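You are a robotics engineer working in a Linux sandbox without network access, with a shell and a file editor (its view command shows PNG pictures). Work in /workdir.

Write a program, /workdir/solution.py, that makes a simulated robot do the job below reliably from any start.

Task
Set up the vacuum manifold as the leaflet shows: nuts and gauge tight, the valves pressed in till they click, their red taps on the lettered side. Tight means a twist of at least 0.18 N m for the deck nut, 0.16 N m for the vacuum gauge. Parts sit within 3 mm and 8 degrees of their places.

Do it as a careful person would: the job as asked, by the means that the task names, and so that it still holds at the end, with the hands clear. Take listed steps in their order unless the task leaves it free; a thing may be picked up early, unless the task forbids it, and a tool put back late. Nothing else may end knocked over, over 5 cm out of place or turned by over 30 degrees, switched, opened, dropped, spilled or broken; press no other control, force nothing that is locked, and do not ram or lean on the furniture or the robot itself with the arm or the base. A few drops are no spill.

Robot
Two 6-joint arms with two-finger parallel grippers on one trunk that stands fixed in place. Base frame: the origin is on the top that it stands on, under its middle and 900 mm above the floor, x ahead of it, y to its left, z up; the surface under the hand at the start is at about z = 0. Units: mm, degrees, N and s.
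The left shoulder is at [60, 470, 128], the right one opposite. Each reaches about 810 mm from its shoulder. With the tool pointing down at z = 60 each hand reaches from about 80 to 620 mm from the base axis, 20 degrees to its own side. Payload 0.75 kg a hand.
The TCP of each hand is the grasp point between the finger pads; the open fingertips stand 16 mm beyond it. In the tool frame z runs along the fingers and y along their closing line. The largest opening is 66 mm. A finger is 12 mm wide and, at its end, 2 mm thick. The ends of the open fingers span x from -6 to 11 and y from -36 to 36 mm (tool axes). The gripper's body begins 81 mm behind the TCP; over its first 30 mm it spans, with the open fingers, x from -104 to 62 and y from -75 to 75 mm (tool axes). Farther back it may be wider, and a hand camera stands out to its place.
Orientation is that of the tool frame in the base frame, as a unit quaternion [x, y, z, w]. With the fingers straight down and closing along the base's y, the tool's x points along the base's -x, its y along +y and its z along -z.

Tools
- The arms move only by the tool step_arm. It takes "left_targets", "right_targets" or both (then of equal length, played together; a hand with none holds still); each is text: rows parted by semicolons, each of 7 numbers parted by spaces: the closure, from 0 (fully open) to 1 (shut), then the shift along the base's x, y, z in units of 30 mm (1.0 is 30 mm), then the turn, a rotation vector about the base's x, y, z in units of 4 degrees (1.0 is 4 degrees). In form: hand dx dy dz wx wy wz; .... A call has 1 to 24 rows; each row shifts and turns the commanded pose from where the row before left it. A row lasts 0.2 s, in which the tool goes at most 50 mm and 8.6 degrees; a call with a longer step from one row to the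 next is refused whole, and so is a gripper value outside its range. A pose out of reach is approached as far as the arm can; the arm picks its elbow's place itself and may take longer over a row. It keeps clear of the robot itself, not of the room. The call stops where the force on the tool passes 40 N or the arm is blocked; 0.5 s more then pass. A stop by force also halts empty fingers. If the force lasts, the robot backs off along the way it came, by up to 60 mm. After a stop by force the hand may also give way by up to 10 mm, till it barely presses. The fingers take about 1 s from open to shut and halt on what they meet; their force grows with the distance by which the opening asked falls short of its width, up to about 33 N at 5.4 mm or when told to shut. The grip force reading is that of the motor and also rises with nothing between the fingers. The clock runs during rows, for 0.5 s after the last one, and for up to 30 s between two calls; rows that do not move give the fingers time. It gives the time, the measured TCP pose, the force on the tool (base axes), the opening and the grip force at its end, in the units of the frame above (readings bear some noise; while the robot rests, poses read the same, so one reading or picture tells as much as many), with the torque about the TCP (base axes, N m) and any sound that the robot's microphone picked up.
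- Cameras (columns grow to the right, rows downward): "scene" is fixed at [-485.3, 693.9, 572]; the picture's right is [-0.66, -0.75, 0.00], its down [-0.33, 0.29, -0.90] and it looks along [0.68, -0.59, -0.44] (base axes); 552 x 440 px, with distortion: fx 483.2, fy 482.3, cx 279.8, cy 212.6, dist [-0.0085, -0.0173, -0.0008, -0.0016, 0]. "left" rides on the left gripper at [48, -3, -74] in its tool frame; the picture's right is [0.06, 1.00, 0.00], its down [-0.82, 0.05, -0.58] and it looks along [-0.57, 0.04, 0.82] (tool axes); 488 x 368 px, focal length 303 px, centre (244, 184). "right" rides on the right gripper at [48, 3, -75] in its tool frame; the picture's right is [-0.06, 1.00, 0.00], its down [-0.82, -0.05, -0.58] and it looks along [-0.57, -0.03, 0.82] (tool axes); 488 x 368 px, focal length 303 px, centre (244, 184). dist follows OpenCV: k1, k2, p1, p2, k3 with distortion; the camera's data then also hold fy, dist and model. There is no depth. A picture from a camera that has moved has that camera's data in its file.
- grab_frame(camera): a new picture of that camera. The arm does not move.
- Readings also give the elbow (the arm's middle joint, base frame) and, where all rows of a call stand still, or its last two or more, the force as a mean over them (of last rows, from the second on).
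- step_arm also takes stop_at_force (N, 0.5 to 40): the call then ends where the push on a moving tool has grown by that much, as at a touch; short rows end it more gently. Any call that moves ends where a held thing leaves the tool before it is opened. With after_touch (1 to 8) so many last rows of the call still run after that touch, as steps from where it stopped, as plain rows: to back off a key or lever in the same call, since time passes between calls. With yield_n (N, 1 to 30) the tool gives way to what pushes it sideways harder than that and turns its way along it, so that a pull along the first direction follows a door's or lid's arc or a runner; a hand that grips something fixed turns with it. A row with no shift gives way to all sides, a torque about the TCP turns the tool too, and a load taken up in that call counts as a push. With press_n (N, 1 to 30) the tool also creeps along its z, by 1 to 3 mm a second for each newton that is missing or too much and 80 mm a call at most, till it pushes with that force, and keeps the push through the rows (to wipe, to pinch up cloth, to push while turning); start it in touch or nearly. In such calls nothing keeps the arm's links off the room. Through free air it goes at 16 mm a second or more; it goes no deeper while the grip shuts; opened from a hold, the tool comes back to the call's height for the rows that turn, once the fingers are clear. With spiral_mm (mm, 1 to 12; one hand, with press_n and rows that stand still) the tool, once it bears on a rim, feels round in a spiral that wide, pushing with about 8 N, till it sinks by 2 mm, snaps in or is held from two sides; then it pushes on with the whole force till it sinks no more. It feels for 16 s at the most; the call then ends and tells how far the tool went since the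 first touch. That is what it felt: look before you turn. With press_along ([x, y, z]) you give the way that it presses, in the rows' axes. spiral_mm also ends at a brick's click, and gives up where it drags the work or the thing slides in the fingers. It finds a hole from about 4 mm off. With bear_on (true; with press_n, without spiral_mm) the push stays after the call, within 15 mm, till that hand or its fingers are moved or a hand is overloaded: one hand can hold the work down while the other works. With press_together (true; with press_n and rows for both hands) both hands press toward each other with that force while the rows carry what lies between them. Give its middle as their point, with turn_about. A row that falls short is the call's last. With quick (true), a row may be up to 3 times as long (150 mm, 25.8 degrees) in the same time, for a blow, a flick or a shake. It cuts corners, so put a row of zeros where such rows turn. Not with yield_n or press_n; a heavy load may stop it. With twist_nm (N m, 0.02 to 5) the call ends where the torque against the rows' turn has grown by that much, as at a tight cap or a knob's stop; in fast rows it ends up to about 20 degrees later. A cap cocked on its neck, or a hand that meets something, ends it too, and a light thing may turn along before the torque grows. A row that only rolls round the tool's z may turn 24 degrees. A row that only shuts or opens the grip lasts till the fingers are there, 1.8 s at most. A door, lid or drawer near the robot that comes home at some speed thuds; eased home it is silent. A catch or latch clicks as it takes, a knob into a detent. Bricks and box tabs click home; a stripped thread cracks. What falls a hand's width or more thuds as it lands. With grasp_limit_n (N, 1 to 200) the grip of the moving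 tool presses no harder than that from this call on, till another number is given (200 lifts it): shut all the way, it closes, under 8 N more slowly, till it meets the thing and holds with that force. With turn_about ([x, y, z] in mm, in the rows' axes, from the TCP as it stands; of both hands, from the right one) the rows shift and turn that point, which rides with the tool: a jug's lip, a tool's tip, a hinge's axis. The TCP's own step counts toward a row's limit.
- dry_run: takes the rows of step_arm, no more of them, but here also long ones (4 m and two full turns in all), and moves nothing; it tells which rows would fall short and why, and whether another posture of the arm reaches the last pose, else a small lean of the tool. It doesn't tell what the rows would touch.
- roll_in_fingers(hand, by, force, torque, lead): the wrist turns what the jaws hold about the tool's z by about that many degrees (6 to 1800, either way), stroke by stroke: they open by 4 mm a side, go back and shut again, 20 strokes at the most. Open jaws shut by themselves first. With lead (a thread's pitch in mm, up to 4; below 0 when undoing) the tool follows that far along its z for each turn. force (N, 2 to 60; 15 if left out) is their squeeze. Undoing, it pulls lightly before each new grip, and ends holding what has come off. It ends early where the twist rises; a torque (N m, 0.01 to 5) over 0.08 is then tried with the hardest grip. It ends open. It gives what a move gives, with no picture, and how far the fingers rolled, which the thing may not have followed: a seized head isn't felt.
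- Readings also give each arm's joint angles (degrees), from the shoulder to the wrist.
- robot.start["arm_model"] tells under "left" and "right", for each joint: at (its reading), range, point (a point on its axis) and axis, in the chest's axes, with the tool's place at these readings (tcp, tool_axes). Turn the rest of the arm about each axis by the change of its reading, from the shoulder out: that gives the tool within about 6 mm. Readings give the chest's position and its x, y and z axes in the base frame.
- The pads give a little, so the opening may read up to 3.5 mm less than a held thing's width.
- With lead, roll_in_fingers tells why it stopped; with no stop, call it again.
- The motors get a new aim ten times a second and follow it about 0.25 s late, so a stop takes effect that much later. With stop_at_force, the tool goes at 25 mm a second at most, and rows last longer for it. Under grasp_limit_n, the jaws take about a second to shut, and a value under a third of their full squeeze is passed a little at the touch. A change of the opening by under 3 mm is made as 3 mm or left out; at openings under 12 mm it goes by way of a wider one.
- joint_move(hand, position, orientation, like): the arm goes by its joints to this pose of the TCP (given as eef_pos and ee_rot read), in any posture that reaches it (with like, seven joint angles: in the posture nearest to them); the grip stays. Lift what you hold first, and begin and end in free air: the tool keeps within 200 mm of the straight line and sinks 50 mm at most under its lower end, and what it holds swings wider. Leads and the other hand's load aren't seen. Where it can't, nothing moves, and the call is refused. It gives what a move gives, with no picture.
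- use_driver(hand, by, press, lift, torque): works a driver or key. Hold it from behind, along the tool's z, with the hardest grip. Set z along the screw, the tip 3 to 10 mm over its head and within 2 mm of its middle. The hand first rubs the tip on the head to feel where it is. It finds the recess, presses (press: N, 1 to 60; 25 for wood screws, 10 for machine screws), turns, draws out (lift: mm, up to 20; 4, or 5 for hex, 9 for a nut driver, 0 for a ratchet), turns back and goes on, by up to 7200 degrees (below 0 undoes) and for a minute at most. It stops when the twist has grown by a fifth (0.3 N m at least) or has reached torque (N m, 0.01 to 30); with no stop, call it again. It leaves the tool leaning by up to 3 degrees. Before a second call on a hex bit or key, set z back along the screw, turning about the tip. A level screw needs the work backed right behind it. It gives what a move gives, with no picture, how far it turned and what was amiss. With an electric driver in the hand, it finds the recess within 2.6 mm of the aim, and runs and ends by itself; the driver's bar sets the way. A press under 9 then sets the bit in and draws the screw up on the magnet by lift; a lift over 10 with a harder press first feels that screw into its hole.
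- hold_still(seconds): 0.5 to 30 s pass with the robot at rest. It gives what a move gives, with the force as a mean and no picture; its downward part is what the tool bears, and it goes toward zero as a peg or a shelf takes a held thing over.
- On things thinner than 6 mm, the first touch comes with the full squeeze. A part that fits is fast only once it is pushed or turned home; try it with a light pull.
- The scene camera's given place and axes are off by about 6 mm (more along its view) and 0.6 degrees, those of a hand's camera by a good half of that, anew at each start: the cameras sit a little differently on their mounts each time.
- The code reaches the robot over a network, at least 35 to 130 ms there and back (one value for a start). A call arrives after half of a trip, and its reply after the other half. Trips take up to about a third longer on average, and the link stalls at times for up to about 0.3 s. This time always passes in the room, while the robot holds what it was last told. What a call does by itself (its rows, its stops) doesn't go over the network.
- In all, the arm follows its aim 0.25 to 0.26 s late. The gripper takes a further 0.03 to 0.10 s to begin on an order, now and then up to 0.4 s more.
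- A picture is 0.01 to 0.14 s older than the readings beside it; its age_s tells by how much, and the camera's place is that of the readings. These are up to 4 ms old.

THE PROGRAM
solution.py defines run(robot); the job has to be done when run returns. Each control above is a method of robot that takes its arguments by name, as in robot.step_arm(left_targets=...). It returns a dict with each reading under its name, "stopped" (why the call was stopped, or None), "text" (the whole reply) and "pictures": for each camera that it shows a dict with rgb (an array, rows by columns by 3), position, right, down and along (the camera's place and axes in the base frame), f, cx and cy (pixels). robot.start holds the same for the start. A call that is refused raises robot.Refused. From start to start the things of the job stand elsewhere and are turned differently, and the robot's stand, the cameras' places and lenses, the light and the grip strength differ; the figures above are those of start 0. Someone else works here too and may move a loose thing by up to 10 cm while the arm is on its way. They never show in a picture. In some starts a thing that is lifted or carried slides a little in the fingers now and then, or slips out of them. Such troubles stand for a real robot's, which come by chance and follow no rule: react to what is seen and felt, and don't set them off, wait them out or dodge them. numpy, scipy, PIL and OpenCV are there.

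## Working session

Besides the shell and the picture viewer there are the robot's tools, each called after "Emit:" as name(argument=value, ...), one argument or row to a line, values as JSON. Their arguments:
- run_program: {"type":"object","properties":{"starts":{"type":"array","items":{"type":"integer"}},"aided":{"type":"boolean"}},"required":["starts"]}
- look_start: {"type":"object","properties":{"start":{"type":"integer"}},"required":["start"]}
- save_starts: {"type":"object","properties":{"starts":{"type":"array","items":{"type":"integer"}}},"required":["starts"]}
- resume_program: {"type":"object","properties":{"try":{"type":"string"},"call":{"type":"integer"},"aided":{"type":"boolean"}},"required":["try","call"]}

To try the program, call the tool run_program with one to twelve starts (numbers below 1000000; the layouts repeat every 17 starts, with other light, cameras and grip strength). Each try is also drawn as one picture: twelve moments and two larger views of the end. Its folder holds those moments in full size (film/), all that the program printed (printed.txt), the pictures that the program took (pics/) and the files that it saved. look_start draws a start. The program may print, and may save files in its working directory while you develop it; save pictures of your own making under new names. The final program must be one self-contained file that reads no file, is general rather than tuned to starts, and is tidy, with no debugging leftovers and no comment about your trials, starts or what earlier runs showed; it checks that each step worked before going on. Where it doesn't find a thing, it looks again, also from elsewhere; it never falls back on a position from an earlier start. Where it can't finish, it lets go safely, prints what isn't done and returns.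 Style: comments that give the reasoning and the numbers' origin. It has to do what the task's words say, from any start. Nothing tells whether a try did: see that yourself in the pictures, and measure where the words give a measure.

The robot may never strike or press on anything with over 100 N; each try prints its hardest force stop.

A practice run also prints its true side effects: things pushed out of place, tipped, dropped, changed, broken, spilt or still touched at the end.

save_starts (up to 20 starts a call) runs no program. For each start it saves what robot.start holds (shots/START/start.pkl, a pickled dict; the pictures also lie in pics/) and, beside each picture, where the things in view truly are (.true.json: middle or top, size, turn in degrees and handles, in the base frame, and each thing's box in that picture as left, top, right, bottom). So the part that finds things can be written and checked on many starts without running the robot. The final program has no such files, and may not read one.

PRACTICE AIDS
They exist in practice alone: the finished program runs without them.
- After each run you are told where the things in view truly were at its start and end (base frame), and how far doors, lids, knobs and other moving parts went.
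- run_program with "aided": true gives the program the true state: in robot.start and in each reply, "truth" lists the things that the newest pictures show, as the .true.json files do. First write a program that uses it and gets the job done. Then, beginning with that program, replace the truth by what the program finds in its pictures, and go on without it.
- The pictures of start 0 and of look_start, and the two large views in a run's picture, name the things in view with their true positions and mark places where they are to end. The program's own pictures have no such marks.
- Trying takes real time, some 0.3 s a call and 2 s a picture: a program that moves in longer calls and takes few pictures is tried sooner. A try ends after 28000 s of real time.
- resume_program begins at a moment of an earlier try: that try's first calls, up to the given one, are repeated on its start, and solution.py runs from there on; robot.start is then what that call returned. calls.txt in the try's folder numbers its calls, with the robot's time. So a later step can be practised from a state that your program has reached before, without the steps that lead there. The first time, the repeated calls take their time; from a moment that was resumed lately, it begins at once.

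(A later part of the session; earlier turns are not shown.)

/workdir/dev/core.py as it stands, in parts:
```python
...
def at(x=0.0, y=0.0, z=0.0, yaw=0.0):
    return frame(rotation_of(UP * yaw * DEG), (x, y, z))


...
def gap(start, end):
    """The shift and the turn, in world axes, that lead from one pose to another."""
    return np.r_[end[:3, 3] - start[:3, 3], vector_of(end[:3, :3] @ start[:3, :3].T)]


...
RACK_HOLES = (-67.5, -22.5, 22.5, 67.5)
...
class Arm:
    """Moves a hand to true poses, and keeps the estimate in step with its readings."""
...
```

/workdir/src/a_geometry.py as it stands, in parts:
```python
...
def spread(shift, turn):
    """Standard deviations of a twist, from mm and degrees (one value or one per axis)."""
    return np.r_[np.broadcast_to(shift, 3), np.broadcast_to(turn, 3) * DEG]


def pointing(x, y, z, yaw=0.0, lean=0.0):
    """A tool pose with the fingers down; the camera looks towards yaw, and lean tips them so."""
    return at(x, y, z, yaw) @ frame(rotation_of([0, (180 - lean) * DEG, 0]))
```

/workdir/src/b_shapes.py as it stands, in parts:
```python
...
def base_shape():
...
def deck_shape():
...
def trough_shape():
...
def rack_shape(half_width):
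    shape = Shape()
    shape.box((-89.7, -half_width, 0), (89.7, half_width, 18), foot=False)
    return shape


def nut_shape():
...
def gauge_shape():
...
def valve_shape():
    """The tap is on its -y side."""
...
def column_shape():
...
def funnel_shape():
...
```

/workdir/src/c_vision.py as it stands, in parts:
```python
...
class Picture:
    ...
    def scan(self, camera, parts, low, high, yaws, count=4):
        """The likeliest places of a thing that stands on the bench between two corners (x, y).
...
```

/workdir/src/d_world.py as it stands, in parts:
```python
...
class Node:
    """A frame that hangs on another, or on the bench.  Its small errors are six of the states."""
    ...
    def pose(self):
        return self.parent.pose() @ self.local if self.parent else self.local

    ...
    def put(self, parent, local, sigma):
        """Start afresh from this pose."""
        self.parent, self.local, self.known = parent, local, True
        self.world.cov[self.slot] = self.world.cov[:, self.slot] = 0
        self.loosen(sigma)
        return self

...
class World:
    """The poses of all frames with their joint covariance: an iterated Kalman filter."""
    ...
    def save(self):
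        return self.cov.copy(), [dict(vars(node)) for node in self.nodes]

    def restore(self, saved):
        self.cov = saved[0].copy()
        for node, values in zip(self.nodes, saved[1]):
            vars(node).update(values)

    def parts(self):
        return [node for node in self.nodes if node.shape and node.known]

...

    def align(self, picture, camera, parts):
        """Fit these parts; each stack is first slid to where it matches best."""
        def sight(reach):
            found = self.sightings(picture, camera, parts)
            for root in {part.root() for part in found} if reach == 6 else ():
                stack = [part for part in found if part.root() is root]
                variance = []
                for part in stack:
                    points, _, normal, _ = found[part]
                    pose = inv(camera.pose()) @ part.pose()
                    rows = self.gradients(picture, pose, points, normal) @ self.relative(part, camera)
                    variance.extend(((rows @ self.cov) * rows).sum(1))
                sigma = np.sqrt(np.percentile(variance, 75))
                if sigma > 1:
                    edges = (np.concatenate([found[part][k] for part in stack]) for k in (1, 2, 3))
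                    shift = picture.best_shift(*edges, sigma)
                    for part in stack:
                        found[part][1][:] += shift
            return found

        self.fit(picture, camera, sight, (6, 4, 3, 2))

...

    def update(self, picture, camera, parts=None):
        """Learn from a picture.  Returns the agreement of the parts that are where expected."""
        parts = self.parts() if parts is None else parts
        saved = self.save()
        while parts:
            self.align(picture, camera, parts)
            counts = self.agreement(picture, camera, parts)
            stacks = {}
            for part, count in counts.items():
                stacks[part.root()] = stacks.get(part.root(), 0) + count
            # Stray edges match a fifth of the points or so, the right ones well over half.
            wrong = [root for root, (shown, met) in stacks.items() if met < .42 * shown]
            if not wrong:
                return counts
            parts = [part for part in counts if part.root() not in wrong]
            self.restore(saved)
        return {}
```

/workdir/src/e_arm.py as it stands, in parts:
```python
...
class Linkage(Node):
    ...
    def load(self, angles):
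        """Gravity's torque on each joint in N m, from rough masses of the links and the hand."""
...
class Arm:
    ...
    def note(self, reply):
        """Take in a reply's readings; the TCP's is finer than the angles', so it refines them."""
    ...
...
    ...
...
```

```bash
    def fit_fingers(self, picture):
        """The fingers are fixed to the tool, so their outline tells where the camera sits."""
        points, along, outward = [], [], []
        for side in (-1, 1):
            outline = finger_outline(self.opening, side)
            for k, count, out in ((0, 30, -side), (1, 12, -side), (3, 30, side)):
                points.extend(np.linspace(outline[k], outline[k + 1], count + 2)[1:-1])
                along += [outline[k + 1] - outline[k]] * count
                outward += [(0, out, 0)] * count
        points, along, outward = np.array(points), np.array(along), np.array(outward)

        def sight(_):
            pixels, normal = picture.normals(inv(self.camera.local), points, along / 50, outward)
            ok = picture.shows(pixels)
            return {self.tool: (points[ok], pixels[ok], normal[ok], np.full(ok.sum(), DARK))}

        self.world.fit(picture, self.camera, sight, (30, 20, 12, 6, 3, 2))

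    def pose(self):
        return self.tool.pose()

    def photo(self):
        """A new picture.  The unmodelled error fades with the way gone since the last one."""
        data = self.robot.grab_frame(camera=self.side)["pictures"][self.side]
        way = gap(self.links.read_pose(self.last_view), self.links.read_pose(self.links.angles))
        kept = .97 * np.exp(-np.square(way / spread(100, 25)).sum())
        self.last_view = self.links.angles
        self.tool.local = exp(kept * gap(np.eye(4), self.tool.local))
        self.world.cov[self.tool.slot] *= kept
        self.world.cov[:, self.tool.slot] *= kept
        self.tool.loosen(self.UNMODELLED * np.sqrt(1 - kept ** 2))
        picture = Picture(data)
        picture.mask_fingers(inv(self.camera.local), self.opening)
        return picture

    def angles_for(self, target, near=None):
        """The readings at which the tool is truly at the target, or None out of reach."""
        links = self.links
        angles = links.solve(target @ inv(self.tool.local), links.angles if near is None else near,
                             links.pose)
        if angles is None or (angles < links.limits[:, 0] + 2).any() \
                or (angles > links.limits[:, 1] - 2).any():
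            return None
        return angles

    def play(self, commands, **options):
        """Send rows that lead through these joint commands; False if the robot stopped."""
        rows, last = [], self.links.read_pose(self.command)
        for command in commands:
            pose = self.links.read_pose(command)
            step = gap(last, pose) / spread(30, 4)
            parts = int(max(np.linalg.norm(step[:3]) / 1.6, np.linalg.norm(step[3:]) / 2.1)) + 1
            rows += [" ".join(f"{v:.5f}" for v in (self.closure, *step / parts))] * parts
            last = pose
        self.command = commands[-1]
        for first in range(0, len(rows), 24):
            text = ";".join(rows[first:first + 24])
            self.note(self.robot.step_arm(**{self.side + "_targets": text}, **options))
            if self.reply["stopped"]:
                self.command = self.links.angles
                return False
        return True

    def move(self, *targets, step=35.0, rest=0, **options):
        """Go through true poses in straight lines, step mm a row, leading by the friction's lag."""
        pose, angles = self.pose(), self.links.angles
        lag = np.clip(self.command - angles, -FRICTION_LAG, FRICTION_LAG)
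        commands, run = [], np.zeros(6)
        for target in targets:
            way = gap(pose, target)
            count = int(max(np.linalg.norm(way[:3]) / step, np.linalg.norm(way[3:]) / DEG / 7)) + 1
            for share in np.arange(1, count + 1) / count:
                between = frame(rotation_of(way[3:] * share) @ pose[:3, :3], pose[:3, 3] + way[:3] * share)
                ahead = self.angles_for(between, angles)
                if ahead is None:
                    raise Trouble(f"the {self.side} arm cannot reach {between[:3, 3].round()}")
                turn = ahead - angles
                run = np.where(run * turn > 0, run + turn, turn)
                lag = np.where(np.abs(run) > .03, FRICTION_LAG * np.sign(run), lag)
                commands.append(ahead + lag)
                angles = ahead
            pose = target
        done = self.play(commands + commands[-1:] * rest, **options)
        if done:
            # A joint that has just slid trails its command by the lag: that tells the command.
            self.command = np.where(np.abs(run) > .6, self.links.angles + lag, self.command)
        return done

    def set_opening(self, opening, **options):
        self.closure = float(np.clip(1 - opening / FULL_OPENING, 0, 1))
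        self.play([self.command], **options)


E
cat > dev/build.py <<'E'
import glob,sys
src=''.join(open(f).read() for f in sorted(glob.glob('/workdir/src/*.py')))
open('/workdir/dev/core.py','w').write(src.rstrip()+'\n')
if len(sys.argv)>1: open('/workdir/solution.py','w').write(src.rstrip()+'\n')
E
cat > dev/dbg.py <<'E'
import core
from core import *
np.set_printoptions(precision=2,suppress=True,linewidth=200)
def overlay(world,pic,cam,sc=2,parts=None):
    im=cv2.resize(np.clip(pic.rgb*1.2,0,255).astype(np.uint8)[:,:,::-1],None,fx=sc,fy=sc,interpolation=cv2.INTER_CUBIC)
    for part,(P,uv,n,k) in world.sightings(pic,cam,parts or world.parts()).items():
        off=pic.search(uv,n,k,3)[0]
        for p,o in zip(uv,np.abs(off).min(1)): cv2.circle(im,tuple(((p+.5)*sc*16-8).astype(int).tolist()),6*sc,(0,255,0) if o<.9 else (0,255,255) if o<2 else (0,0,255),-1,cv2.LINE_AA,4)
    return im[::-1,::-1].copy()
def ps(T): return '(%.1f %.1f %.1f yaw %.1f tilt %.1f)'%(*T[:3,3],yaw_of(T),tilt_of(T))
def cs(c): return ' '.join('%s:%d/%d'%(p.name,v[1],v[0]) for p,v in c.items())
def grid(ims,cols):
    ims=list(ims)
    while len(ims)%cols: ims.append(np.zeros_like(ims[0]))
    return np.vstack([np.hstack(ims[i:i+cols]) for i in range(0,len(ims),cols)])
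E
python dev/build.py && cd dev && python -c "import core"
```

```text
(no output)
```

```bash
cd /workdir && cat > src/f_bench.py <<'E'
# ---------------------------------------------------------------------------- finding things

BENCH_LOW, BENCH_HIGH = np.array([10, -440]), np.array([540, 610])     # where the hands can work
ON_BENCH = spread((25, 25, .2), (.1, .1, 8))       # just found: only the bench's plane is certain
IN_RACK = spread(.4, (1.5, 1.5, 3))


class Bench:
    """The things of the job, and the ways to find them."""

    def __init__(self, robot):
        self.robot, self.world = robot, World()
        world = self.world
        self.base = Node(world, "manifold base", base_shape())
        self.deck = Node(world, "deck", deck_shape())
        self.trough = Node(world, "waste trough", trough_shape())
        self.gauge = Node(world, "gauge", gauge_shape())
        self.rack = Node(world, "valve rack", rack_shape(45))
        self.funnel_rack = Node(world, "funnel rack", rack_shape(22.3))
        self.nuts = [Node(world, f"nut {k + 1}", nut_shape()) for k in range(2)]
        self.valves, self.columns, self.funnels = (
            [Node(world, f"{name} {k + 1}", shape) for k in range(4)] for name, shape in
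            (("valve", valve_shape()), ("column", column_shape()), ("funnel", funnel_shape())))
        self.racked = {self.rack: {}, self.funnel_rack: {}}
        for k, x in enumerate(RACK_HOLES):
            self.racked[self.rack][self.valves[k]] = at(x, -22.5, 8.2, -90)
            self.racked[self.rack][self.columns[k]] = at(x, 22.5, 8.2)
            self.racked[self.funnel_rack][self.funnels[k]] = at(x, 0, 5)
        self.left, self.right = Arm(robot, world, "left"), Arm(robot, world, "right")

    def look(self, arm):
        """Take a picture and learn from it; returns it with the agreement of the parts seen."""
        picture = arm.photo()
        return picture, self.world.update(picture, arm.camera)

    def turns_of(self, thing):
        """The turns that a search has to try, given the thing's symmetry."""
        if thing in (self.base, self.rack):
            return np.arange(-180, 180, 2.5)
        return [0] if thing is self.gauge or thing in self.nuts else np.arange(-90, 90, 2.5)

    def find(self, thing, arm, picture):
        """Search a picture for a thing on the bench, and keep the place that fits best."""
        world, camera = self.world, arm.camera.pose()
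        contents = self.racked.get(thing, {})
        stack = [thing, *contents]
        middle = camera[:2, 3] + 200 * camera[:2, 2]
        places = picture.scan(camera, [(thing.shape, np.eye(4))] + [(p.shape, T) for p, T in contents.items()],
                              np.maximum(middle - 280, BENCH_LOW), np.minimum(middle + 280, BENCH_HIGH),
                              self.turns_of(thing))
        before, best, best_score = world.save(), None, 0
        for likeness, place in places:
            if any(other.parent is None and other is not thing
                   and np.hypot(*gap(other.pose(), place)[:2]) < 25 for other in world.parts()):
                continue
            thing.put(None, place, ON_BENCH)
            for part, local in contents.items():
                part.put(thing, local, IN_RACK)
            counts = world.update(picture, arm.camera, stack, slide=2)
            shown, met = sum(counts.values(), np.zeros(2))
            self.log(thing, likeness, place, shown, met)
            if met > .6 * shown and met - .5 * shown > best_score:
                best, best_score = world.save(), met - .5 * shown
            world.restore(before)
        if best:
            world.restore(best)
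        return best is not None

    def log(self, *args):
        pass


E
python - <<'E'
s=open('/workdir/src/d_world.py').read()
s=s.replace('''def align(self, picture, camera, parts):
        """Fit these parts; each stack is first slid to where it matches best."""''','''def align(self, picture, camera, parts, slide):
        """Fit these parts.  Each stack is first slid to where it matches best: by about as far as
        it is uncertain, or slide px at most."""''')
s=s.replace("sigma = np.sqrt(np.percentile(variance, 75))","sigma = min(slide, np.sqrt(np.percentile(variance, 75)))")
s=s.replace("def update(self, picture, camera, parts=None):","def update(self, picture, camera, parts=None, slide=15):").replace("self.align(picture, camera, parts)\n","self.align(picture, camera, parts, slide)\n")
open('/workdir/src/d_world.py','w').write(s)
E
cat >> dev/dbg.py <<'E'
import pickle,time,os
class Tap:
    """robot wrapper: counts and logs calls"""
    def __init__(s,robot,n=0): s.r=robot;s.start=robot.start;s.Refused=robot.Refused;s.n=n;s.log=[('start',{},robot.start)];s.verbose=False
    def __getattr__(s,name):
        def call(**kw):
            r=getattr(s.r,name)(**kw);s.n+=1;s.log.append((name,kw,r));return r
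        return call
    def dump(s): pickle.dump(s.log,open('log.pkl','wb'))
class Replay:
    Refused=RuntimeError
    def __init__(s,f): s.log=pickle.load(open(f,'rb'));s.start=s.log[0][2];s.n=0
    def __getattr__(s,name):
        def call(**kw):
            s.n+=1;assert s.log[s.n][0]==name,(s.n,name,s.log[s.n][0]);return s.log[s.n][2]
        return call
def walk(b,rp):
    """yield (arm,picture) for each logged hand picture"""
    while rp.n+1<len(rp.log):
        name,kw,r=rp.log[rp.n+1]
        if name=='grab_frame' and kw['camera']!='scene':
            arm=getattr(b,kw['camera']);yield arm,arm.photo()
        else:
            rp.n+=1
            if 'left_eef_pos' in r: b.left.note(r);b.right.note(r)
E
python dev/build.py
cat > solution.py <<'E'
import sys; sys.path.insert(0,'/workdir/dev')
from dbg import *
def run(robot):
    t=Tap(robot);b=Bench(t)
    try:
        b.right.move(pointing(250,-260,260,90));b.right.photo()
        b.right.move(pointing(250,-350,260,90));b.right.photo()
        b.right.move(pointing(250,-160,260,90));b.right.photo()
        b.right.move(pointing(300,-300,240,30));b.right.photo()
        for v in((190,130,260,0),(250,330,230,-90),(320,440,220,90),(260,400,220,0)):
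            T=pointing(*v);b.left.move(T);print(gap(b.left.pose(),T)/spread(1,1),b.left.reply['time']);b.left.photo()
    finally: t.dump()
E
```

```text
(no output)
```

Emit:
run_program(
  starts=[0,1,2,3,4,5,6,7,8,9,10,11],
)

```text
start 0: the program ran to its end; ended at 24 s after 17 calls; force stops 0; side effects: none; picture: runs/008_start0/film.png
truly, at the start (base frame, mm): manifold base middle [272.0, 159.0, 42.0], turned -104.0 degrees; waste trough middle [259.0, -90.0, 22.0], turned 28.0 degrees; manifold deck middle [290.0, 379.0, 6.0], turned -1.0 degrees; spin column middle [211.0, 528.0, 26.0], turned -97.0 degrees; column funnel middle [152.0, -205.0, 34.0], turned -92.0 degrees; spin column middle [255.0, 522.0, 26.0], turned -97.0 degrees; column funnel middle [197.0, -206.0, 34.0], turned -92.0 degrees; spin column middle [300.0, 517.0, 26.0], turned -97.0 degrees; column funnel middle [242.0, -207.0, 34.0], turned -92.0 degrees; spin column middle [345.0, 512.0, 26.0], turned -97.0 degrees; column funnel middle [287.0, -209.0, 34.0], turned -92.0 degrees; deck nut middle [96.0, -242.0, 8.0], turned -82.0 degrees; deck nut middle [226.0, -322.0, 8.0], turned -101.0 degrees; vacuum gauge middle [342.0, -308.0, 18.0], turned -58.0 degrees; luer valve middle [202.0, 483.0, 29.0], turned -97.0 degrees; luer valve middle [247.0, 478.0, 29.0], turned -97.0 degrees
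truly, at the end (base frame, mm): manifold base middle [272.0, 159.0, 42.0], turned -104.0 degrees; waste trough middle [259.0, -90.0, 22.0], turned 28.0 degrees; manifold deck middle [290.0, 379.0, 6.0], turned -1.0 degrees; spin column middle [211.0, 528.0, 26.0], turned -97.0 degrees; column funnel middle [152.0, -205.0, 34.0], turned -92.0 degrees; spin column middle [255.0, 522.0, 26.0], turned -97.0 degrees; column funnel middle [197.0, -206.0, 34.0], turned -92.0 degrees; spin column middle [300.0, 517.0, 26.0], turned -97.0 degrees; column funnel middle [242.0, -207.0, 34.0], turned -92.0 degrees; spin column middle [345.0, 512.0, 26.0], turned -97.0 degrees; column funnel middle [287.0, -209.0, 34.0], turned -92.0 degrees; deck nut middle [96.0, -242.0, 8.0], turned -82.0 degrees; deck nut middle [226.0, -322.0, 8.0], turned -101.0 degrees; vacuum gauge middle [342.0, -308.0, 18.0], turned -58.0 degrees; luer valve middle [202.0, 483.0, 29.0], turned -97.0 degrees; luer valve middle [247.0, 478.0, 29.0], turned -97.0 degrees
[-1.21 -0.6   1.   -0.38  0.07  0.1 ] 10.9
[ 1.21  0.69 -5.3   0.62 -1.61 -0.29] 14.2
[ 1.9   4.3   1.41 -1.43 -0.43  0.49] 20.9
[ 2.21 -0.41 -1.6   0.56 -0.85 -0.32] 24.2

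start 1: the program ran to its end; ended at 24 s after 17 calls; force stops 0; side effects: none; picture: runs/008_start1/film.png
truly, at the start (base frame, mm): manifold base middle [246.0, 137.0, 42.0], turned -79.0 degrees; waste trough middle [284.0, -114.0, 22.0], turned 8.0 degrees; manifold deck middle [326.0, 357.0, 6.0], turned 0.0 degrees; spin column middle [267.0, 513.0, 26.0], turned -89.0 degrees; column funnel middle [207.0, -199.0, 34.0], turned -88.0 degrees; spin column middle [312.0, 514.0, 26.0], turned -89.0 degrees; column funnel middle [252.0, -198.0, 34.0], turned -88.0 degrees; spin column middle [357.0, 515.0, 26.0], turned -89.0 degrees; column funnel middle [297.0, -196.0, 34.0], turned -88.0 degrees; spin column middle [402.0, 516.0, 26.0], turned -89.0 degrees; column funnel middle [342.0, -194.0, 34.0], turned -88.0 degrees; deck nut middle [109.0, -212.0, 8.0], turned -77.0 degrees; deck nut middle [133.0, -273.0, 8.0], turned -108.0 degrees; vacuum gauge middle [427.0, -253.0, 18.0], turned -123.0 degrees; luer valve middle [265.0, 468.0, 29.0], turned -89.0 degrees; luer valve middle [310.0, 469.0, 29.0], turned -89.0 degrees
truly, at the end (base frame, mm): manifold base middle [246.0, 137.0, 42.0], turned -79.0 degrees; waste trough middle [284.0, -114.0, 22.0], turned 8.0 degrees; manifold deck middle [326.0, 357.0, 6.0], turned 0.0 degrees; spin column middle [267.0, 513.0, 26.0], turned -89.0 degrees; column funnel middle [207.0, -199.0, 34.0], turned -88.0 degrees; spin column middle [312.0, 514.0, 26.0], turned -89.0 degrees; column funnel middle [252.0, -198.0, 34.0], turned -88.0 degrees; spin column middle [357.0, 515.0, 26.0], turned -89.0 degrees; column funnel middle [297.0, -196.0, 34.0], turned -88.0 degrees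; spin column middle [402.0, 516.0, 26.0], turned -89.0 degrees; column funnel middle [342.0, -194.0, 34.0], turned -88.0 degrees; deck nut middle [109.0, -212.0, 8.0], turned -77.0 degrees; deck nut middle [133.0, -273.0, 8.0], turned -108.0 degrees; vacuum gauge middle [427.0, -253.0, 18.0], turned -123.0 degrees; luer valve middle [265.0, 468.0, 29.0], turned -89.0 degrees; luer valve middle [310.0, 469.0, 29.0], turned -89.0 degrees
[ 1.1   0.6   1.   -0.34  0.13  0.03] 10.6
[-0.9  -2.39 -5.59  0.51 -1.77 -0.11] 14.0
[ 2.4   3.59  1.6  -1.7  -0.54  0.37] 20.6
[ 1.5  -0.4  -2.58  0.59 -0.98 -0.35] 23.8

start 2: the program ran to its end; ended at 24 s after 17 calls; force stops 0; side effects: none; picture: runs/008_start2/film.png
truly, at the start (base frame, mm): manifold base middle [253.0, 141.0, 42.0], turned -97.0 degrees; waste trough middle [230.0, -104.0, 22.0], turned -12.0 degrees; manifold deck middle [299.0, 365.0, 6.0], turned 0.0 degrees; spin column middle [235.0, 533.0, 26.0], turned -102.0 degrees; column funnel middle [123.0, -218.0, 34.0], turned -94.0 degrees; spin column middle [279.0, 524.0, 26.0], turned -102.0 degrees; column funnel middle [168.0, -222.0, 34.0], turned -94.0 degrees; spin column middle [323.0, 515.0, 26.0], turned -102.0 degrees; column funnel middle [212.0, -225.0, 34.0], turned -94.0 degrees; spin column middle [367.0, 506.0, 26.0], turned -102.0 degrees; column funnel middle [257.0, -228.0, 34.0], turned -94.0 degrees; deck nut middle [167.0, -303.0, 8.0], turned -54.0 degrees; deck nut middle [261.0, -320.0, 8.0], turned -56.0 degrees; vacuum gauge middle [381.0, -330.0, 18.0], turned -80.0 degrees; luer valve middle [223.0, 490.0, 29.0], turned -102.0 degrees; luer valve middle [267.0, 481.0, 29.0], turned -102.0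 degrees
truly, at the end (base frame, mm): manifold base middle [253.0, 141.0, 42.0], turned -97.0 degrees; waste trough middle [230.0, -104.0, 22.0], turned -12.0 degrees; manifold deck middle [299.0, 365.0, 6.0], turned 0.0 degrees; spin column middle [235.0, 533.0, 26.0], turned -102.0 degrees; column funnel middle [123.0, -218.0, 34.0], turned -94.0 degrees; spin column middle [279.0, 524.0, 26.0], turned -102.0 degrees; column funnel middle [168.0, -222.0, 34.0], turned -94.0 degrees; spin column middle [323.0, 515.0, 26.0], turned -102.0 degrees; column funnel middle [212.0, -225.0, 34.0], turned -94.0 degrees; spin column middle [367.0, 506.0, 26.0], turned -102.0 degrees; column funnel middle [257.0, -228.0, 34.0], turned -94.0 degrees; deck nut middle [167.0, -303.0, 8.0], turned -54.0 degrees; deck nut middle [261.0, -320.0, 8.0], turned -56.0 degrees; vacuum gauge middle [381.0, -330.0, 18.0], turned -80.0 degrees; luer valve middle [223.0, 490.0, 29.0], turned -102.0 degrees; luer valve middle [267.0, 481.0, 29.0], turned -102.0 degrees
[ 0.4   0.4  -1.8  -0.13 -0.11  0.18] 10.5
[ 0.39 -2.09 -4.6   0.45 -1.3  -0.43] 14.0
[ 1.7   3.    4.31 -1.54 -0.49  0.11] 20.8
[ 2.2   0.9  -4.49  0.98 -0.77 -0.14] 24.0

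start 3: the program ran to its end; ended at 24 s after 17 calls; force stops 0; side effects: none; picture: runs/008_start3/film.png
truly, at the start (base frame, mm): manifold base middle [230.0, 111.0, 42.0], turned -107.0 degrees; waste trough middle [315.0, -147.0, 22.0], turned -3.0 degrees; manifold deck middle [256.0, 380.0, 6.0], turned 11.0 degrees; spin column middle [224.0, 522.0, 26.0], turned -87.0 degrees; column funnel middle [241.0, -220.0, 34.0], turned -93.0 degrees; spin column middle [269.0, 524.0, 26.0], turned -87.0 degrees; column funnel middle [286.0, -223.0, 34.0], turned -93.0 degrees; spin column middle [314.0, 527.0, 26.0], turned -87.0 degrees; column funnel middle [331.0, -225.0, 34.0], turned -93.0 degrees; spin column middle [358.0, 529.0, 26.0], turned -87.0 degrees; column funnel middle [375.0, -227.0, 34.0], turned -93.0 degrees; deck nut middle [301.0, -336.0, 8.0], turned -94.0 degrees; deck nut middle [177.0, -299.0, 8.0], turned -100.0 degrees; vacuum gauge middle [446.0, -177.0, 18.0], turned -101.0 degrees; luer valve middle [223.0, 477.0, 29.0], turned -87.0 degrees; luer valve middle [268.0, 479.0, 29.0], turned -87.0 degrees
truly, at the end (base frame, mm): manifold base middle [230.0, 111.0, 42.0], turned -107.0 degrees; waste trough middle [315.0, -147.0, 22.0], turned -3.0 degrees; manifold deck middle [256.0, 380.0, 6.0], turned 11.0 degrees; spin column middle [224.0, 522.0, 26.0], turned -87.0 degrees; column funnel middle [241.0, -220.0, 34.0], turned -93.0 degrees; spin column middle [269.0, 524.0, 26.0], turned -87.0 degrees; column funnel middle [286.0, -223.0, 34.0], turned -93.0 degrees; spin column middle [314.0, 527.0, 26.0], turned -87.0 degrees; column funnel middle [331.0, -225.0, 34.0], turned -93.0 degrees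; spin column middle [358.0, 529.0, 26.0], turned -87.0 degrees; column funnel middle [375.0, -227.0, 34.0], turned -93.0 degrees; deck nut middle [301.0, -336.0, 8.0], turned -94.0 degrees; deck nut middle [177.0, -299.0, 8.0], turned -100.0 degrees; vacuum gauge middle [446.0, -177.0, 18.0], turned -101.0 degrees; luer valve middle [223.0, 477.0, 29.0], turned -87.0 degrees; luer valve middle [268.0, 479.0, 29.0], turned -87.0 degrees
[-1.3  -0.7   0.4  -0.43  0.1   0.21] 10.8
[ 2.19  1.6  -5.5   0.72 -1.83 -0.37] 14.1
[ 0.7   2.8   2.31 -1.74 -0.39  0.4 ] 20.7
[ 3.4  -0.39 -2.8   0.71 -0.86 -0.47] 24.1

start 4: the program ran to its end; ended at 23 s after 17 calls; force stops 0; side effects: none; picture: runs/008_start4/film.png
truly, at the start (base frame, mm): manifold base middle [228.0, 164.0, 42.0], turned -80.0 degrees; waste trough middle [173.0, -115.0, 22.0], turned 12.0 degrees; manifold deck middle [297.0, 392.0, 6.0], turned 0.0 degrees; spin column middle [245.0, 527.0, 26.0], turned -95.0 degrees; column funnel middle [323.0, -210.0, 34.0], turned -89.0 degrees; spin column middle [289.0, 523.0, 26.0], turned -95.0 degrees; column funnel middle [368.0, -210.0, 34.0], turned -89.0 degrees; spin column middle [334.0, 519.0, 26.0], turned -95.0 degrees; column funnel middle [413.0, -209.0, 34.0], turned -89.0 degrees; spin column middle [379.0, 515.0, 26.0], turned -95.0 degrees; column funnel middle [458.0, -209.0, 34.0], turned -89.0 degrees; deck nut middle [122.0, -223.0, 8.0], turned -117.0 degrees; deck nut middle [152.0, -322.0, 8.0], turned -98.0 degrees; vacuum gauge middle [218.0, -213.0, 18.0], turned -54.0 degrees; luer valve middle [238.0, 483.0, 29.0], turned -95.0 degrees; luer valve middle [282.0, 479.0, 29.0], turned -95.0 degrees
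truly, at the end (base frame, mm): manifold base middle [228.0, 164.0, 42.0], turned -80.0 degrees; waste trough middle [173.0, -115.0, 22.0], turned 12.0 degrees; manifold deck middle [297.0, 392.0, 6.0], turned 0.0 degrees; spin column middle [245.0, 527.0, 26.0], turned -95.0 degrees; column funnel middle [323.0, -210.0, 34.0], turned -89.0 degrees; spin column middle [289.0, 523.0, 26.0], turned -95.0 degrees; column funnel middle [368.0, -210.0, 34.0], turned -89.0 degrees; spin column middle [334.0, 519.0, 26.0], turned -95.0 degrees; column funnel middle [413.0, -209.0, 34.0], turned -89.0 degrees; spin column middle [379.0, 515.0, 26.0], turned -95.0 degrees; column funnel middle [458.0, -209.0, 34.0], turned -89.0 degrees; deck nut middle [122.0, -223.0, 8.0], turned -117.0 degrees; deck nut middle [152.0, -322.0, 8.0], turned -98.0 degrees; vacuum gauge middle [218.0, -213.0, 18.0], turned -54.0 degrees; luer valve middle [238.0, 483.0, 29.0], turned -95.0 degrees; luer valve middle [282.0, 479.0, 29.0], turned -95.0 degrees
[-2.1   1.    2.89 -0.65  0.11  0.03] 10.3
[ 0.6  -1.39 -6.8   0.83 -1.97 -0.21] 13.6
[ 1.8   3.8   3.39 -1.83 -0.39  0.33] 20.1
[ 4.29 -0.   -2.6   0.68 -0.78 -0.42] 23.3

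start 5: the program ran to its end; ended at 23 s after 17 calls; force stops 0; side effects: none; picture: runs/008_start5/film.png
truly, at the start (base frame, mm): manifold base middle [195.0, 142.0, 42.0], turned -73.0 degrees; waste trough middle [283.0, -97.0, 22.0], turned 20.0 degrees; manifold deck middle [298.0, 389.0, 6.0], turned -1.0 degrees; spin column middle [216.0, 521.0, 26.0], turned -97.0 degrees; column funnel middle [203.0, -223.0, 34.0], turned -90.0 degrees; spin column middle [261.0, 516.0, 26.0], turned -97.0 degrees; column funnel middle [248.0, -223.0, 34.0], turned -90.0 degrees; spin column middle [306.0, 511.0, 26.0], turned -97.0 degrees; column funnel middle [293.0, -224.0, 34.0], turned -90.0 degrees; spin column middle [350.0, 506.0, 26.0], turned -97.0 degrees; column funnel middle [338.0, -224.0, 34.0], turned -90.0 degrees; deck nut middle [317.0, -311.0, 8.0], turned -75.0 degrees; vacuum gauge middle [447.0, -263.0, 18.0], turned -121.0 degrees; luer valve middle [208.0, 477.0, 29.0], turned -97.0 degrees; luer valve middle [253.0, 472.0, 29.0], turned -97.0 degrees; luer valve middle [297.0, 466.0, 29.0], turned -97.0 degrees
truly, at the end (base frame, mm): manifold base middle [195.0, 142.0, 42.0], turned -73.0 degrees; waste trough middle [283.0, -97.0, 22.0], turned 20.0 degrees; manifold deck middle [298.0, 389.0, 6.0], turned -1.0 degrees; spin column middle [216.0, 521.0, 26.0], turned -97.0 degrees; column funnel middle [203.0, -223.0, 34.0], turned -90.0 degrees; spin column middle [261.0, 516.0, 26.0], turned -97.0 degrees; column funnel middle [248.0, -223.0, 34.0], turned -90.0 degrees; spin column middle [306.0, 511.0, 26.0], turned -97.0 degrees; column funnel middle [293.0, -224.0, 34.0], turned -90.0 degrees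; spin column middle [350.0, 506.0, 26.0], turned -97.0 degrees; column funnel middle [338.0, -224.0, 34.0], turned -90.0 degrees; deck nut middle [317.0, -311.0, 8.0], turned -75.0 degrees; vacuum gauge middle [447.0, -263.0, 18.0], turned -121.0 degrees; luer valve middle [208.0, 477.0, 29.0], turned -97.0 degrees; luer valve middle [253.0, 472.0, 29.0], turned -97.0 degrees; luer valve middle [297.0, 466.0, 29.0], turned -97.0 degrees
[ 0.31  1.1   1.2  -0.48 -0.22  0.1 ] 10.2
[ 0.89 -0.41 -5.6   0.61 -2.05 -0.25] 13.5
[ 0.3   3.61  0.7  -1.95 -0.41  0.48] 20.0
[ 4.2  -0.   -2.1   0.61 -1.01 -0.34] 23.2

start 6: the program crashed; ended at 14 s after 12 calls; force stops 0; side effects: none; picture: runs/008_start6/film.png
truly, at the start (base frame, mm): manifold base middle [190.0, 148.0, 42.0], turned -70.0 degrees; waste trough middle [210.0, -85.0, 22.0], turned -4.0 degrees; manifold deck middle [323.0, 382.0, 6.0], turned 3.0 degrees; spin column middle [190.0, 514.0, 26.0], turned -84.0 degrees; column funnel middle [174.0, -218.0, 34.0], turned -94.0 degrees; spin column middle [235.0, 518.0, 26.0], turned -84.0 degrees; column funnel middle [218.0, -221.0, 34.0], turned -94.0 degrees; spin column middle [280.0, 523.0, 26.0], turned -84.0 degrees; column funnel middle [263.0, -223.0, 34.0], turned -94.0 degrees; spin column middle [324.0, 528.0, 26.0], turned -84.0 degrees; column funnel middle [308.0, -226.0, 34.0], turned -94.0 degrees; deck nut middle [99.0, -221.0, 8.0], turned -76.0 degrees; deck nut middle [360.0, -215.0, 8.0], turned -90.0 degrees; vacuum gauge middle [348.0, -334.0, 18.0], turned -81.0 degrees; luer valve middle [281.0, 478.0, 29.0], turned -84.0 degrees; luer valve middle [326.0, 482.0, 29.0], turned -84.0 degrees
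truly, at the end (base frame, mm): manifold base middle [190.0, 148.0, 42.0], turned -70.0 degrees; waste trough middle [210.0, -85.0, 22.0], turned -4.0 degrees; manifold deck middle [323.0, 382.0, 6.0], turned 3.0 degrees; column funnel middle [174.0, -218.0, 34.0], turned -94.0 degrees; spin column middle [235.0, 518.0, 26.0], turned -84.0 degrees; column funnel middle [218.0, -221.0, 34.0], turned -94.0 degrees; spin column middle [280.0, 523.0, 26.0], turned -84.0 degrees; column funnel middle [263.0, -223.0, 34.0], turned -94.0 degrees; spin column middle [324.0, 528.0, 26.0], turned -84.0 degrees; column funnel middle [308.0, -226.0, 34.0], turned -94.0 degrees; deck nut middle [99.0, -221.0, 8.0], turned -76.0 degrees; deck nut middle [360.0, -215.0, 8.0], turned -90.0 degrees; vacuum gauge middle [348.0, -334.0, 18.0], turned -81.0 degrees; luer valve middle [281.0, 478.0, 29.0], turned -84.0 degrees; luer valve middle [326.0, 482.0, 29.0], turned -84.0 degrees; narrow parts block middle [241.0, -222.0, 9.0], turned -94.0 degrees
[ 0.21  0.69  0.2  -0.16 -0.   -0.18] 10.4
[-0.71 -1.79 -5.29  0.3  -1.36  0.07] 13.7
Traceback (most recent call last):
  File "solution.py", line 11, in run
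    T=pointing(*v);b.left.move(T);print(gap(b.left.pose(),T)/spread(1,1),b.left.reply['time']);b.left.photo()
                   ~~~~~~~~~~~^^^
  File "/workdir/dev/core.py", line 845, in move
    raise Trouble(f"the {self.side} arm cannot reach {between[:3, 3].round()}")
core.Trouble: the left arm cannot reach [291. 394. 226.]

start 7: the program ran to its end; ended at 23 s after 17 calls; force stops 0; side effects: none; picture: runs/008_start7/film.png
truly, at the start (base frame, mm): manifold base middle [233.0, 101.0, 42.0], turned -91.0 degrees; waste trough middle [275.0, -135.0, 22.0], turned 2.0 degrees; manifold deck middle [246.0, 345.0, 6.0], turned 0.0 degrees; spin column middle [219.0, 507.0, 26.0], turned -89.0 degrees; column funnel middle [205.0, -202.0, 34.0], turned -96.0 degrees; spin column middle [264.0, 508.0, 26.0], turned -89.0 degrees; column funnel middle [250.0, -207.0, 34.0], turned -96.0 degrees; spin column middle [309.0, 509.0, 26.0], turned -89.0 degrees; column funnel middle [295.0, -211.0, 34.0], turned -96.0 degrees; spin column middle [354.0, 510.0, 26.0], turned -89.0 degrees; column funnel middle [340.0, -215.0, 34.0], turned -96.0 degrees; deck nut middle [69.0, -249.0, 8.0], turned -120.0 degrees; deck nut middle [144.0, -230.0, 8.0], turned -102.0 degrees; vacuum gauge middle [434.0, -240.0, 18.0], turned -112.0 degrees; luer valve middle [217.0, 462.0, 29.0], turned -89.0 degrees; luer valve middle [262.0, 463.0, 29.0], turned -89.0 degrees
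truly, at the end (base frame, mm): manifold base middle [233.0, 101.0, 42.0], turned -91.0 degrees; waste trough middle [275.0, -135.0, 22.0], turned 2.0 degrees; manifold deck middle [246.0, 345.0, 6.0], turned 0.0 degrees; spin column middle [219.0, 507.0, 26.0], turned -89.0 degrees; column funnel middle [205.0, -202.0, 34.0], turned -96.0 degrees; spin column middle [264.0, 508.0, 26.0], turned -89.0 degrees; column funnel middle [250.0, -207.0, 34.0], turned -96.0 degrees; spin column middle [309.0, 509.0, 26.0], turned -89.0 degrees; column funnel middle [295.0, -211.0, 34.0], turned -96.0 degrees; spin column middle [354.0, 510.0, 26.0], turned -89.0 degrees; column funnel middle [340.0, -215.0, 34.0], turned -96.0 degrees; deck nut middle [69.0, -249.0, 8.0], turned -120.0 degrees; deck nut middle [144.0, -230.0, 8.0], turned -102.0 degrees; vacuum gauge middle [434.0, -240.0, 18.0], turned -112.0 degrees; luer valve middle [217.0, 462.0, 29.0], turned -89.0 degrees; luer valve middle [262.0, 463.0, 29.0], turned -89.0 degrees
[ 0.4   1.01  2.7  -0.38 -0.11 -0.04] 10.3
[ 0.8  -0.6  -5.59  0.69 -1.69 -0.2 ] 13.5
[ 2.21  2.2   0.99 -1.52 -0.53  0.81] 19.9
[ 1.79 -0.5  -2.2   0.74 -0.87 -0.55] 23.1

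start 8: the program crashed; ended at 14 s after 12 calls; force stops 0; side effects: none; picture: runs/008_start8/film.png
truly, at the start (base frame, mm): manifold base middle [250.0, 118.0, 42.0], turned -106.0 degrees; waste trough middle [237.0, -113.0, 22.0], turned -3.0 degrees; manifold deck middle [339.0, 386.0, 6.0], turned 3.0 degrees; spin column middle [261.0, 530.0, 26.0], turned -91.0 degrees; column funnel middle [205.0, -196.0, 34.0], turned -89.0 degrees; spin column middle [306.0, 529.0, 26.0], turned -91.0 degrees; column funnel middle [250.0, -195.0, 34.0], turned -89.0 degrees; spin column middle [351.0, 528.0, 26.0], turned -91.0 degrees; column funnel middle [295.0, -195.0, 34.0], turned -89.0 degrees; spin column middle [396.0, 528.0, 26.0], turned -91.0 degrees; column funnel middle [340.0, -194.0, 34.0], turned -89.0 degrees; deck nut middle [129.0, -304.0, 8.0], turned -126.0 degrees; deck nut middle [219.0, -295.0, 8.0], turned -110.0 degrees; vacuum gauge middle [383.0, -262.0, 18.0], turned -69.0 degrees; luer valve middle [257.0, 485.0, 29.0], turned -91.0 degrees; luer valve middle [302.0, 484.0, 29.0], turned -91.0 degrees
truly, at the end (base frame, mm): manifold base middle [250.0, 118.0, 42.0], turned -106.0 degrees; waste trough middle [237.0, -113.0, 22.0], turned -3.0 degrees; manifold deck middle [339.0, 386.0, 6.0], turned 3.0 degrees; spin column middle [261.0, 530.0, 26.0], turned -91.0 degrees; column funnel middle [205.0, -196.0, 34.0], turned -89.0 degrees; spin column middle [306.0, 529.0, 26.0], turned -91.0 degrees; column funnel middle [250.0, -195.0, 34.0], turned -89.0 degrees; spin column middle [351.0, 528.0, 26.0], turned -91.0 degrees; column funnel middle [295.0, -195.0, 34.0], turned -89.0 degrees; spin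 column middle [396.0, 528.0, 26.0], turned -91.0 degrees; column funnel middle [340.0, -194.0, 34.0], turned -89.0 degrees; deck nut middle [129.0, -304.0, 8.0], turned -126.0 degrees; deck nut middle [219.0, -295.0, 8.0], turned -110.0 degrees; vacuum gauge middle [383.0, -262.0, 18.0], turned -69.0 degrees; luer valve middle [257.0, 485.0, 29.0], turned -91.0 degrees; luer valve middle [302.0, 484.0, 29.0], turned -91.0 degrees
[-0.9   0.69  2.4  -0.43 -0.03 -0.12] 10.7
[ 1.31  0.1  -5.4   0.47 -1.63  0.09] 14.0
Traceback (most recent call last):
  File "solution.py", line 11, in run
    T=pointing(*v);b.left.move(T);print(gap(b.left.pose(),T)/spread(1,1),b.left.reply['time']);b.left.photo()
                   ~~~~~~~~~~~^^^
  File "/workdir/dev/core.py", line 845, in move
    raise Trouble(f"the {self.side} arm cannot reach {between[:3, 3].round()}")
core.Trouble: the left arm cannot reach [290. 393. 227.]

start 9: the program ran to its end; ended at 24 s after 17 calls; force stops 0; side effects: none; picture: runs/008_start9/film.png
truly, at the start (base frame, mm): manifold base middle [209.0, 132.0, 42.0], turned -65.0 degrees; waste trough middle [271.0, -112.0, 22.0], turned -21.0 degrees; manifold deck middle [288.0, 385.0, 6.0], turned 2.0 degrees; spin column middle [204.0, 523.0, 26.0], turned -97.0 degrees; column funnel middle [214.0, -220.0, 34.0], turned -89.0 degrees; spin column middle [249.0, 518.0, 26.0], turned -97.0 degrees; column funnel middle [259.0, -220.0, 34.0], turned -89.0 degrees; spin column middle [293.0, 512.0, 26.0], turned -97.0 degrees; column funnel middle [304.0, -219.0, 34.0], turned -89.0 degrees; spin column middle [338.0, 507.0, 26.0], turned -97.0 degrees; column funnel middle [349.0, -218.0, 34.0], turned -89.0 degrees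; deck nut middle [133.0, -284.0, 8.0], turned -101.0 degrees; deck nut middle [147.0, -205.0, 8.0], turned -101.0 degrees; vacuum gauge middle [332.0, -294.0, 18.0], turned -103.0 degrees; luer valve middle [196.0, 479.0, 29.0], turned -97.0 degrees; luer valve middle [240.0, 473.0, 29.0], turned -97.0 degrees
truly, at the end (base frame, mm): manifold base middle [209.0, 132.0, 42.0], turned -65.0 degrees; waste trough middle [271.0, -112.0, 22.0], turned -21.0 degrees; manifold deck middle [288.0, 385.0, 6.0], turned 2.0 degrees; spin column middle [204.0, 523.0, 26.0], turned -97.0 degrees; column funnel middle [214.0, -220.0, 34.0], turned -89.0 degrees; spin column middle [249.0, 518.0, 26.0], turned -97.0 degrees; column funnel middle [259.0, -220.0, 34.0], turned -89.0 degrees; spin column middle [293.0, 512.0, 26.0], turned -97.0 degrees; column funnel middle [304.0, -219.0, 34.0], turned -89.0 degrees; spin column middle [338.0, 507.0, 26.0], turned -97.0 degrees; column funnel middle [349.0, -218.0, 34.0], turned -89.0 degrees; deck nut middle [133.0, -284.0, 8.0], turned -101.0 degrees; deck nut middle [147.0, -205.0, 8.0], turned -101.0 degrees; vacuum gauge middle [332.0, -294.0, 18.0], turned -103.0 degrees; luer valve middle [196.0, 479.0, 29.0], turned -97.0 degrees; luer valve middle [240.0, 473.0, 29.0], turned -97.0 degrees
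[ 1.5   1.9   2.71 -0.55 -0.05  0.02] 10.8
[-2.69 -0.21 -7.59  1.02 -1.59 -0.38] 14.2
[ 0.8   2.5   1.7  -1.55 -0.06  0.73] 20.9
[ 4.3  -0.09 -2.89  0.64 -0.71 -0.69] 24.2

start 10: the program crashed; ended at 14 s after 12 calls; force stops 0; side effects: none; picture: runs/008_start10/film.png
truly, at the start (base frame, mm): manifold base middle [239.0, 86.0, 42.0], turned -84.0 degrees; waste trough middle [205.0, -139.0, 22.0], turned 3.0 degrees; manifold deck middle [166.0, 341.0, 6.0], turned 11.0 degrees; spin column middle [251.0, 526.0, 26.0], turned -98.0 degrees; column funnel middle [204.0, -225.0, 34.0], turned -84.0 degrees; spin column middle [296.0, 520.0, 26.0], turned -98.0 degrees; column funnel middle [248.0, -220.0, 34.0], turned -84.0 degrees; spin column middle [341.0, 514.0, 26.0], turned -98.0 degrees; column funnel middle [293.0, -215.0, 34.0], turned -84.0 degrees; spin column middle [385.0, 508.0, 26.0], turned -98.0 degrees; column funnel middle [338.0, -211.0, 34.0], turned -84.0 degrees; deck nut middle [92.0, -292.0, 8.0], turned -108.0 degrees; deck nut middle [384.0, -296.0, 8.0], turned -102.0 degrees; vacuum gauge middle [433.0, -204.0, 18.0], turned -89.0 degrees; luer valve middle [242.0, 482.0, 29.0], turned -98.0 degrees; luer valve middle [287.0, 476.0, 29.0], turned -98.0 degrees
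truly, at the end (base frame, mm): manifold base middle [239.0, 86.0, 42.0], turned -84.0 degrees; waste trough middle [205.0, -139.0, 22.0], turned 3.0 degrees; manifold deck middle [166.0, 341.0, 6.0], turned 11.0 degrees; spin column middle [251.0, 526.0, 26.0], turned -98.0 degrees; column funnel middle [204.0, -225.0, 34.0], turned -84.0 degrees; spin column middle [296.0, 520.0, 26.0], turned -98.0 degrees; column funnel middle [248.0, -220.0, 34.0], turned -84.0 degrees; spin column middle [341.0, 514.0, 26.0], turned -98.0 degrees; column funnel middle [293.0, -215.0, 34.0], turned -84.0 degrees; spin column middle [385.0, 508.0, 26.0], turned -98.0 degrees; column funnel middle [338.0, -211.0, 34.0], turned -84.0 degrees; deck nut middle [92.0, -292.0, 8.0], turned -108.0 degrees; deck nut middle [384.0, -296.0, 8.0], turned -102.0 degrees; vacuum gauge middle [433.0, -204.0, 18.0], turned -89.0 degrees; luer valve middle [242.0, 482.0, 29.0], turned -98.0 degrees; luer valve middle [287.0, 476.0, 29.0], turned -98.0 degrees
[ 0.6  -0.4  -0.1  -0.32  0.15 -0.3 ] 10.7
[-1.08  1.   -6.7   0.76 -1.53  0.16] 14.0
Traceback (most recent call last):
  File "solution.py", line 11, in run
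    T=pointing(*v);b.left.move(T);print(gap(b.left.pose(),T)/spread(1,1),b.left.reply['time']);b.left.photo()
                   ~~~~~~~~~~~^^^
  File "/workdir/dev/core.py", line 845, in move
    raise Trouble(f"the {self.side} arm cannot reach {between[:3, 3].round()}")
core.Trouble: the left arm cannot reach [291. 393. 227.]

start 11: the program ran to its end; ended at 25 s after 17 calls; force stops 0; side effects: none; picture: runs/008_start11/film.png
truly, at the start (base frame, mm): manifold base middle [271.0, 78.0, 42.0], turned -86.0 degrees; waste trough middle [247.0, -141.0, 22.0], turned 5.0 degrees; manifold deck middle [339.0, 370.0, 6.0], turned 8.0 degrees; spin column middle [280.0, 530.0, 26.0], turned -98.0 degrees; column funnel middle [190.0, -223.0, 34.0], turned -85.0 degrees; spin column middle [324.0, 524.0, 26.0], turned -98.0 degrees; column funnel middle [235.0, -219.0, 34.0], turned -85.0 degrees; spin column middle [369.0, 518.0, 26.0], turned -98.0 degrees; column funnel middle [279.0, -215.0, 34.0], turned -85.0 degrees; spin column middle [413.0, 511.0, 26.0], turned -98.0 degrees; column funnel middle [324.0, -212.0, 34.0], turned -85.0 degrees; deck nut middle [125.0, -200.0, 8.0], turned -75.0 degrees; deck nut middle [381.0, -267.0, 8.0], turned -73.0 degrees; vacuum gauge middle [449.0, -201.0, 18.0], turned -82.0 degrees; luer valve middle [270.0, 486.0, 29.0], turned -98.0 degrees; luer valve middle [315.0, 480.0, 29.0], turned -98.0 degrees
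truly, at the end (base frame, mm): manifold base middle [271.0, 78.0, 42.0], turned -86.0 degrees; waste trough middle [247.0, -141.0, 22.0], turned 5.0 degrees; manifold deck middle [339.0, 370.0, 6.0], turned 8.0 degrees; spin column middle [280.0, 530.0, 26.0], turned -98.0 degrees; column funnel middle [190.0, -223.0, 34.0], turned -85.0 degrees; spin column middle [324.0, 524.0, 26.0], turned -98.0 degrees; column funnel middle [235.0, -219.0, 34.0], turned -85.0 degrees; spin column middle [369.0, 518.0, 26.0], turned -98.0 degrees; column funnel middle [279.0, -215.0, 34.0], turned -85.0 degrees; spin column middle [413.0, 511.0, 26.0], turned -98.0 degrees; column funnel middle [324.0, -212.0, 34.0], turned -85.0 degrees; deck nut middle [125.0, -200.0, 8.0], turned -75.0 degrees; deck nut middle [381.0, -267.0, 8.0], turned -73.0 degrees; vacuum gauge middle [449.0, -201.0, 18.0], turned -82.0 degrees; luer valve middle [270.0, 486.0, 29.0], turned -98.0 degrees; luer valve middle [315.0, 480.0, 29.0], turned -98.0 degrees
[-1.1   0.51 -1.6  -0.22  0.19  0.1 ] 11.1
[ 0.9  -0.31 -4.69  0.82 -1.38 -0.07] 14.5
[ 2.09  2.21  3.41 -1.35 -0.5   0.08] 21.2
[ 2.4  -0.7  -3.1   1.   -0.71 -0.44] 24.6
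```

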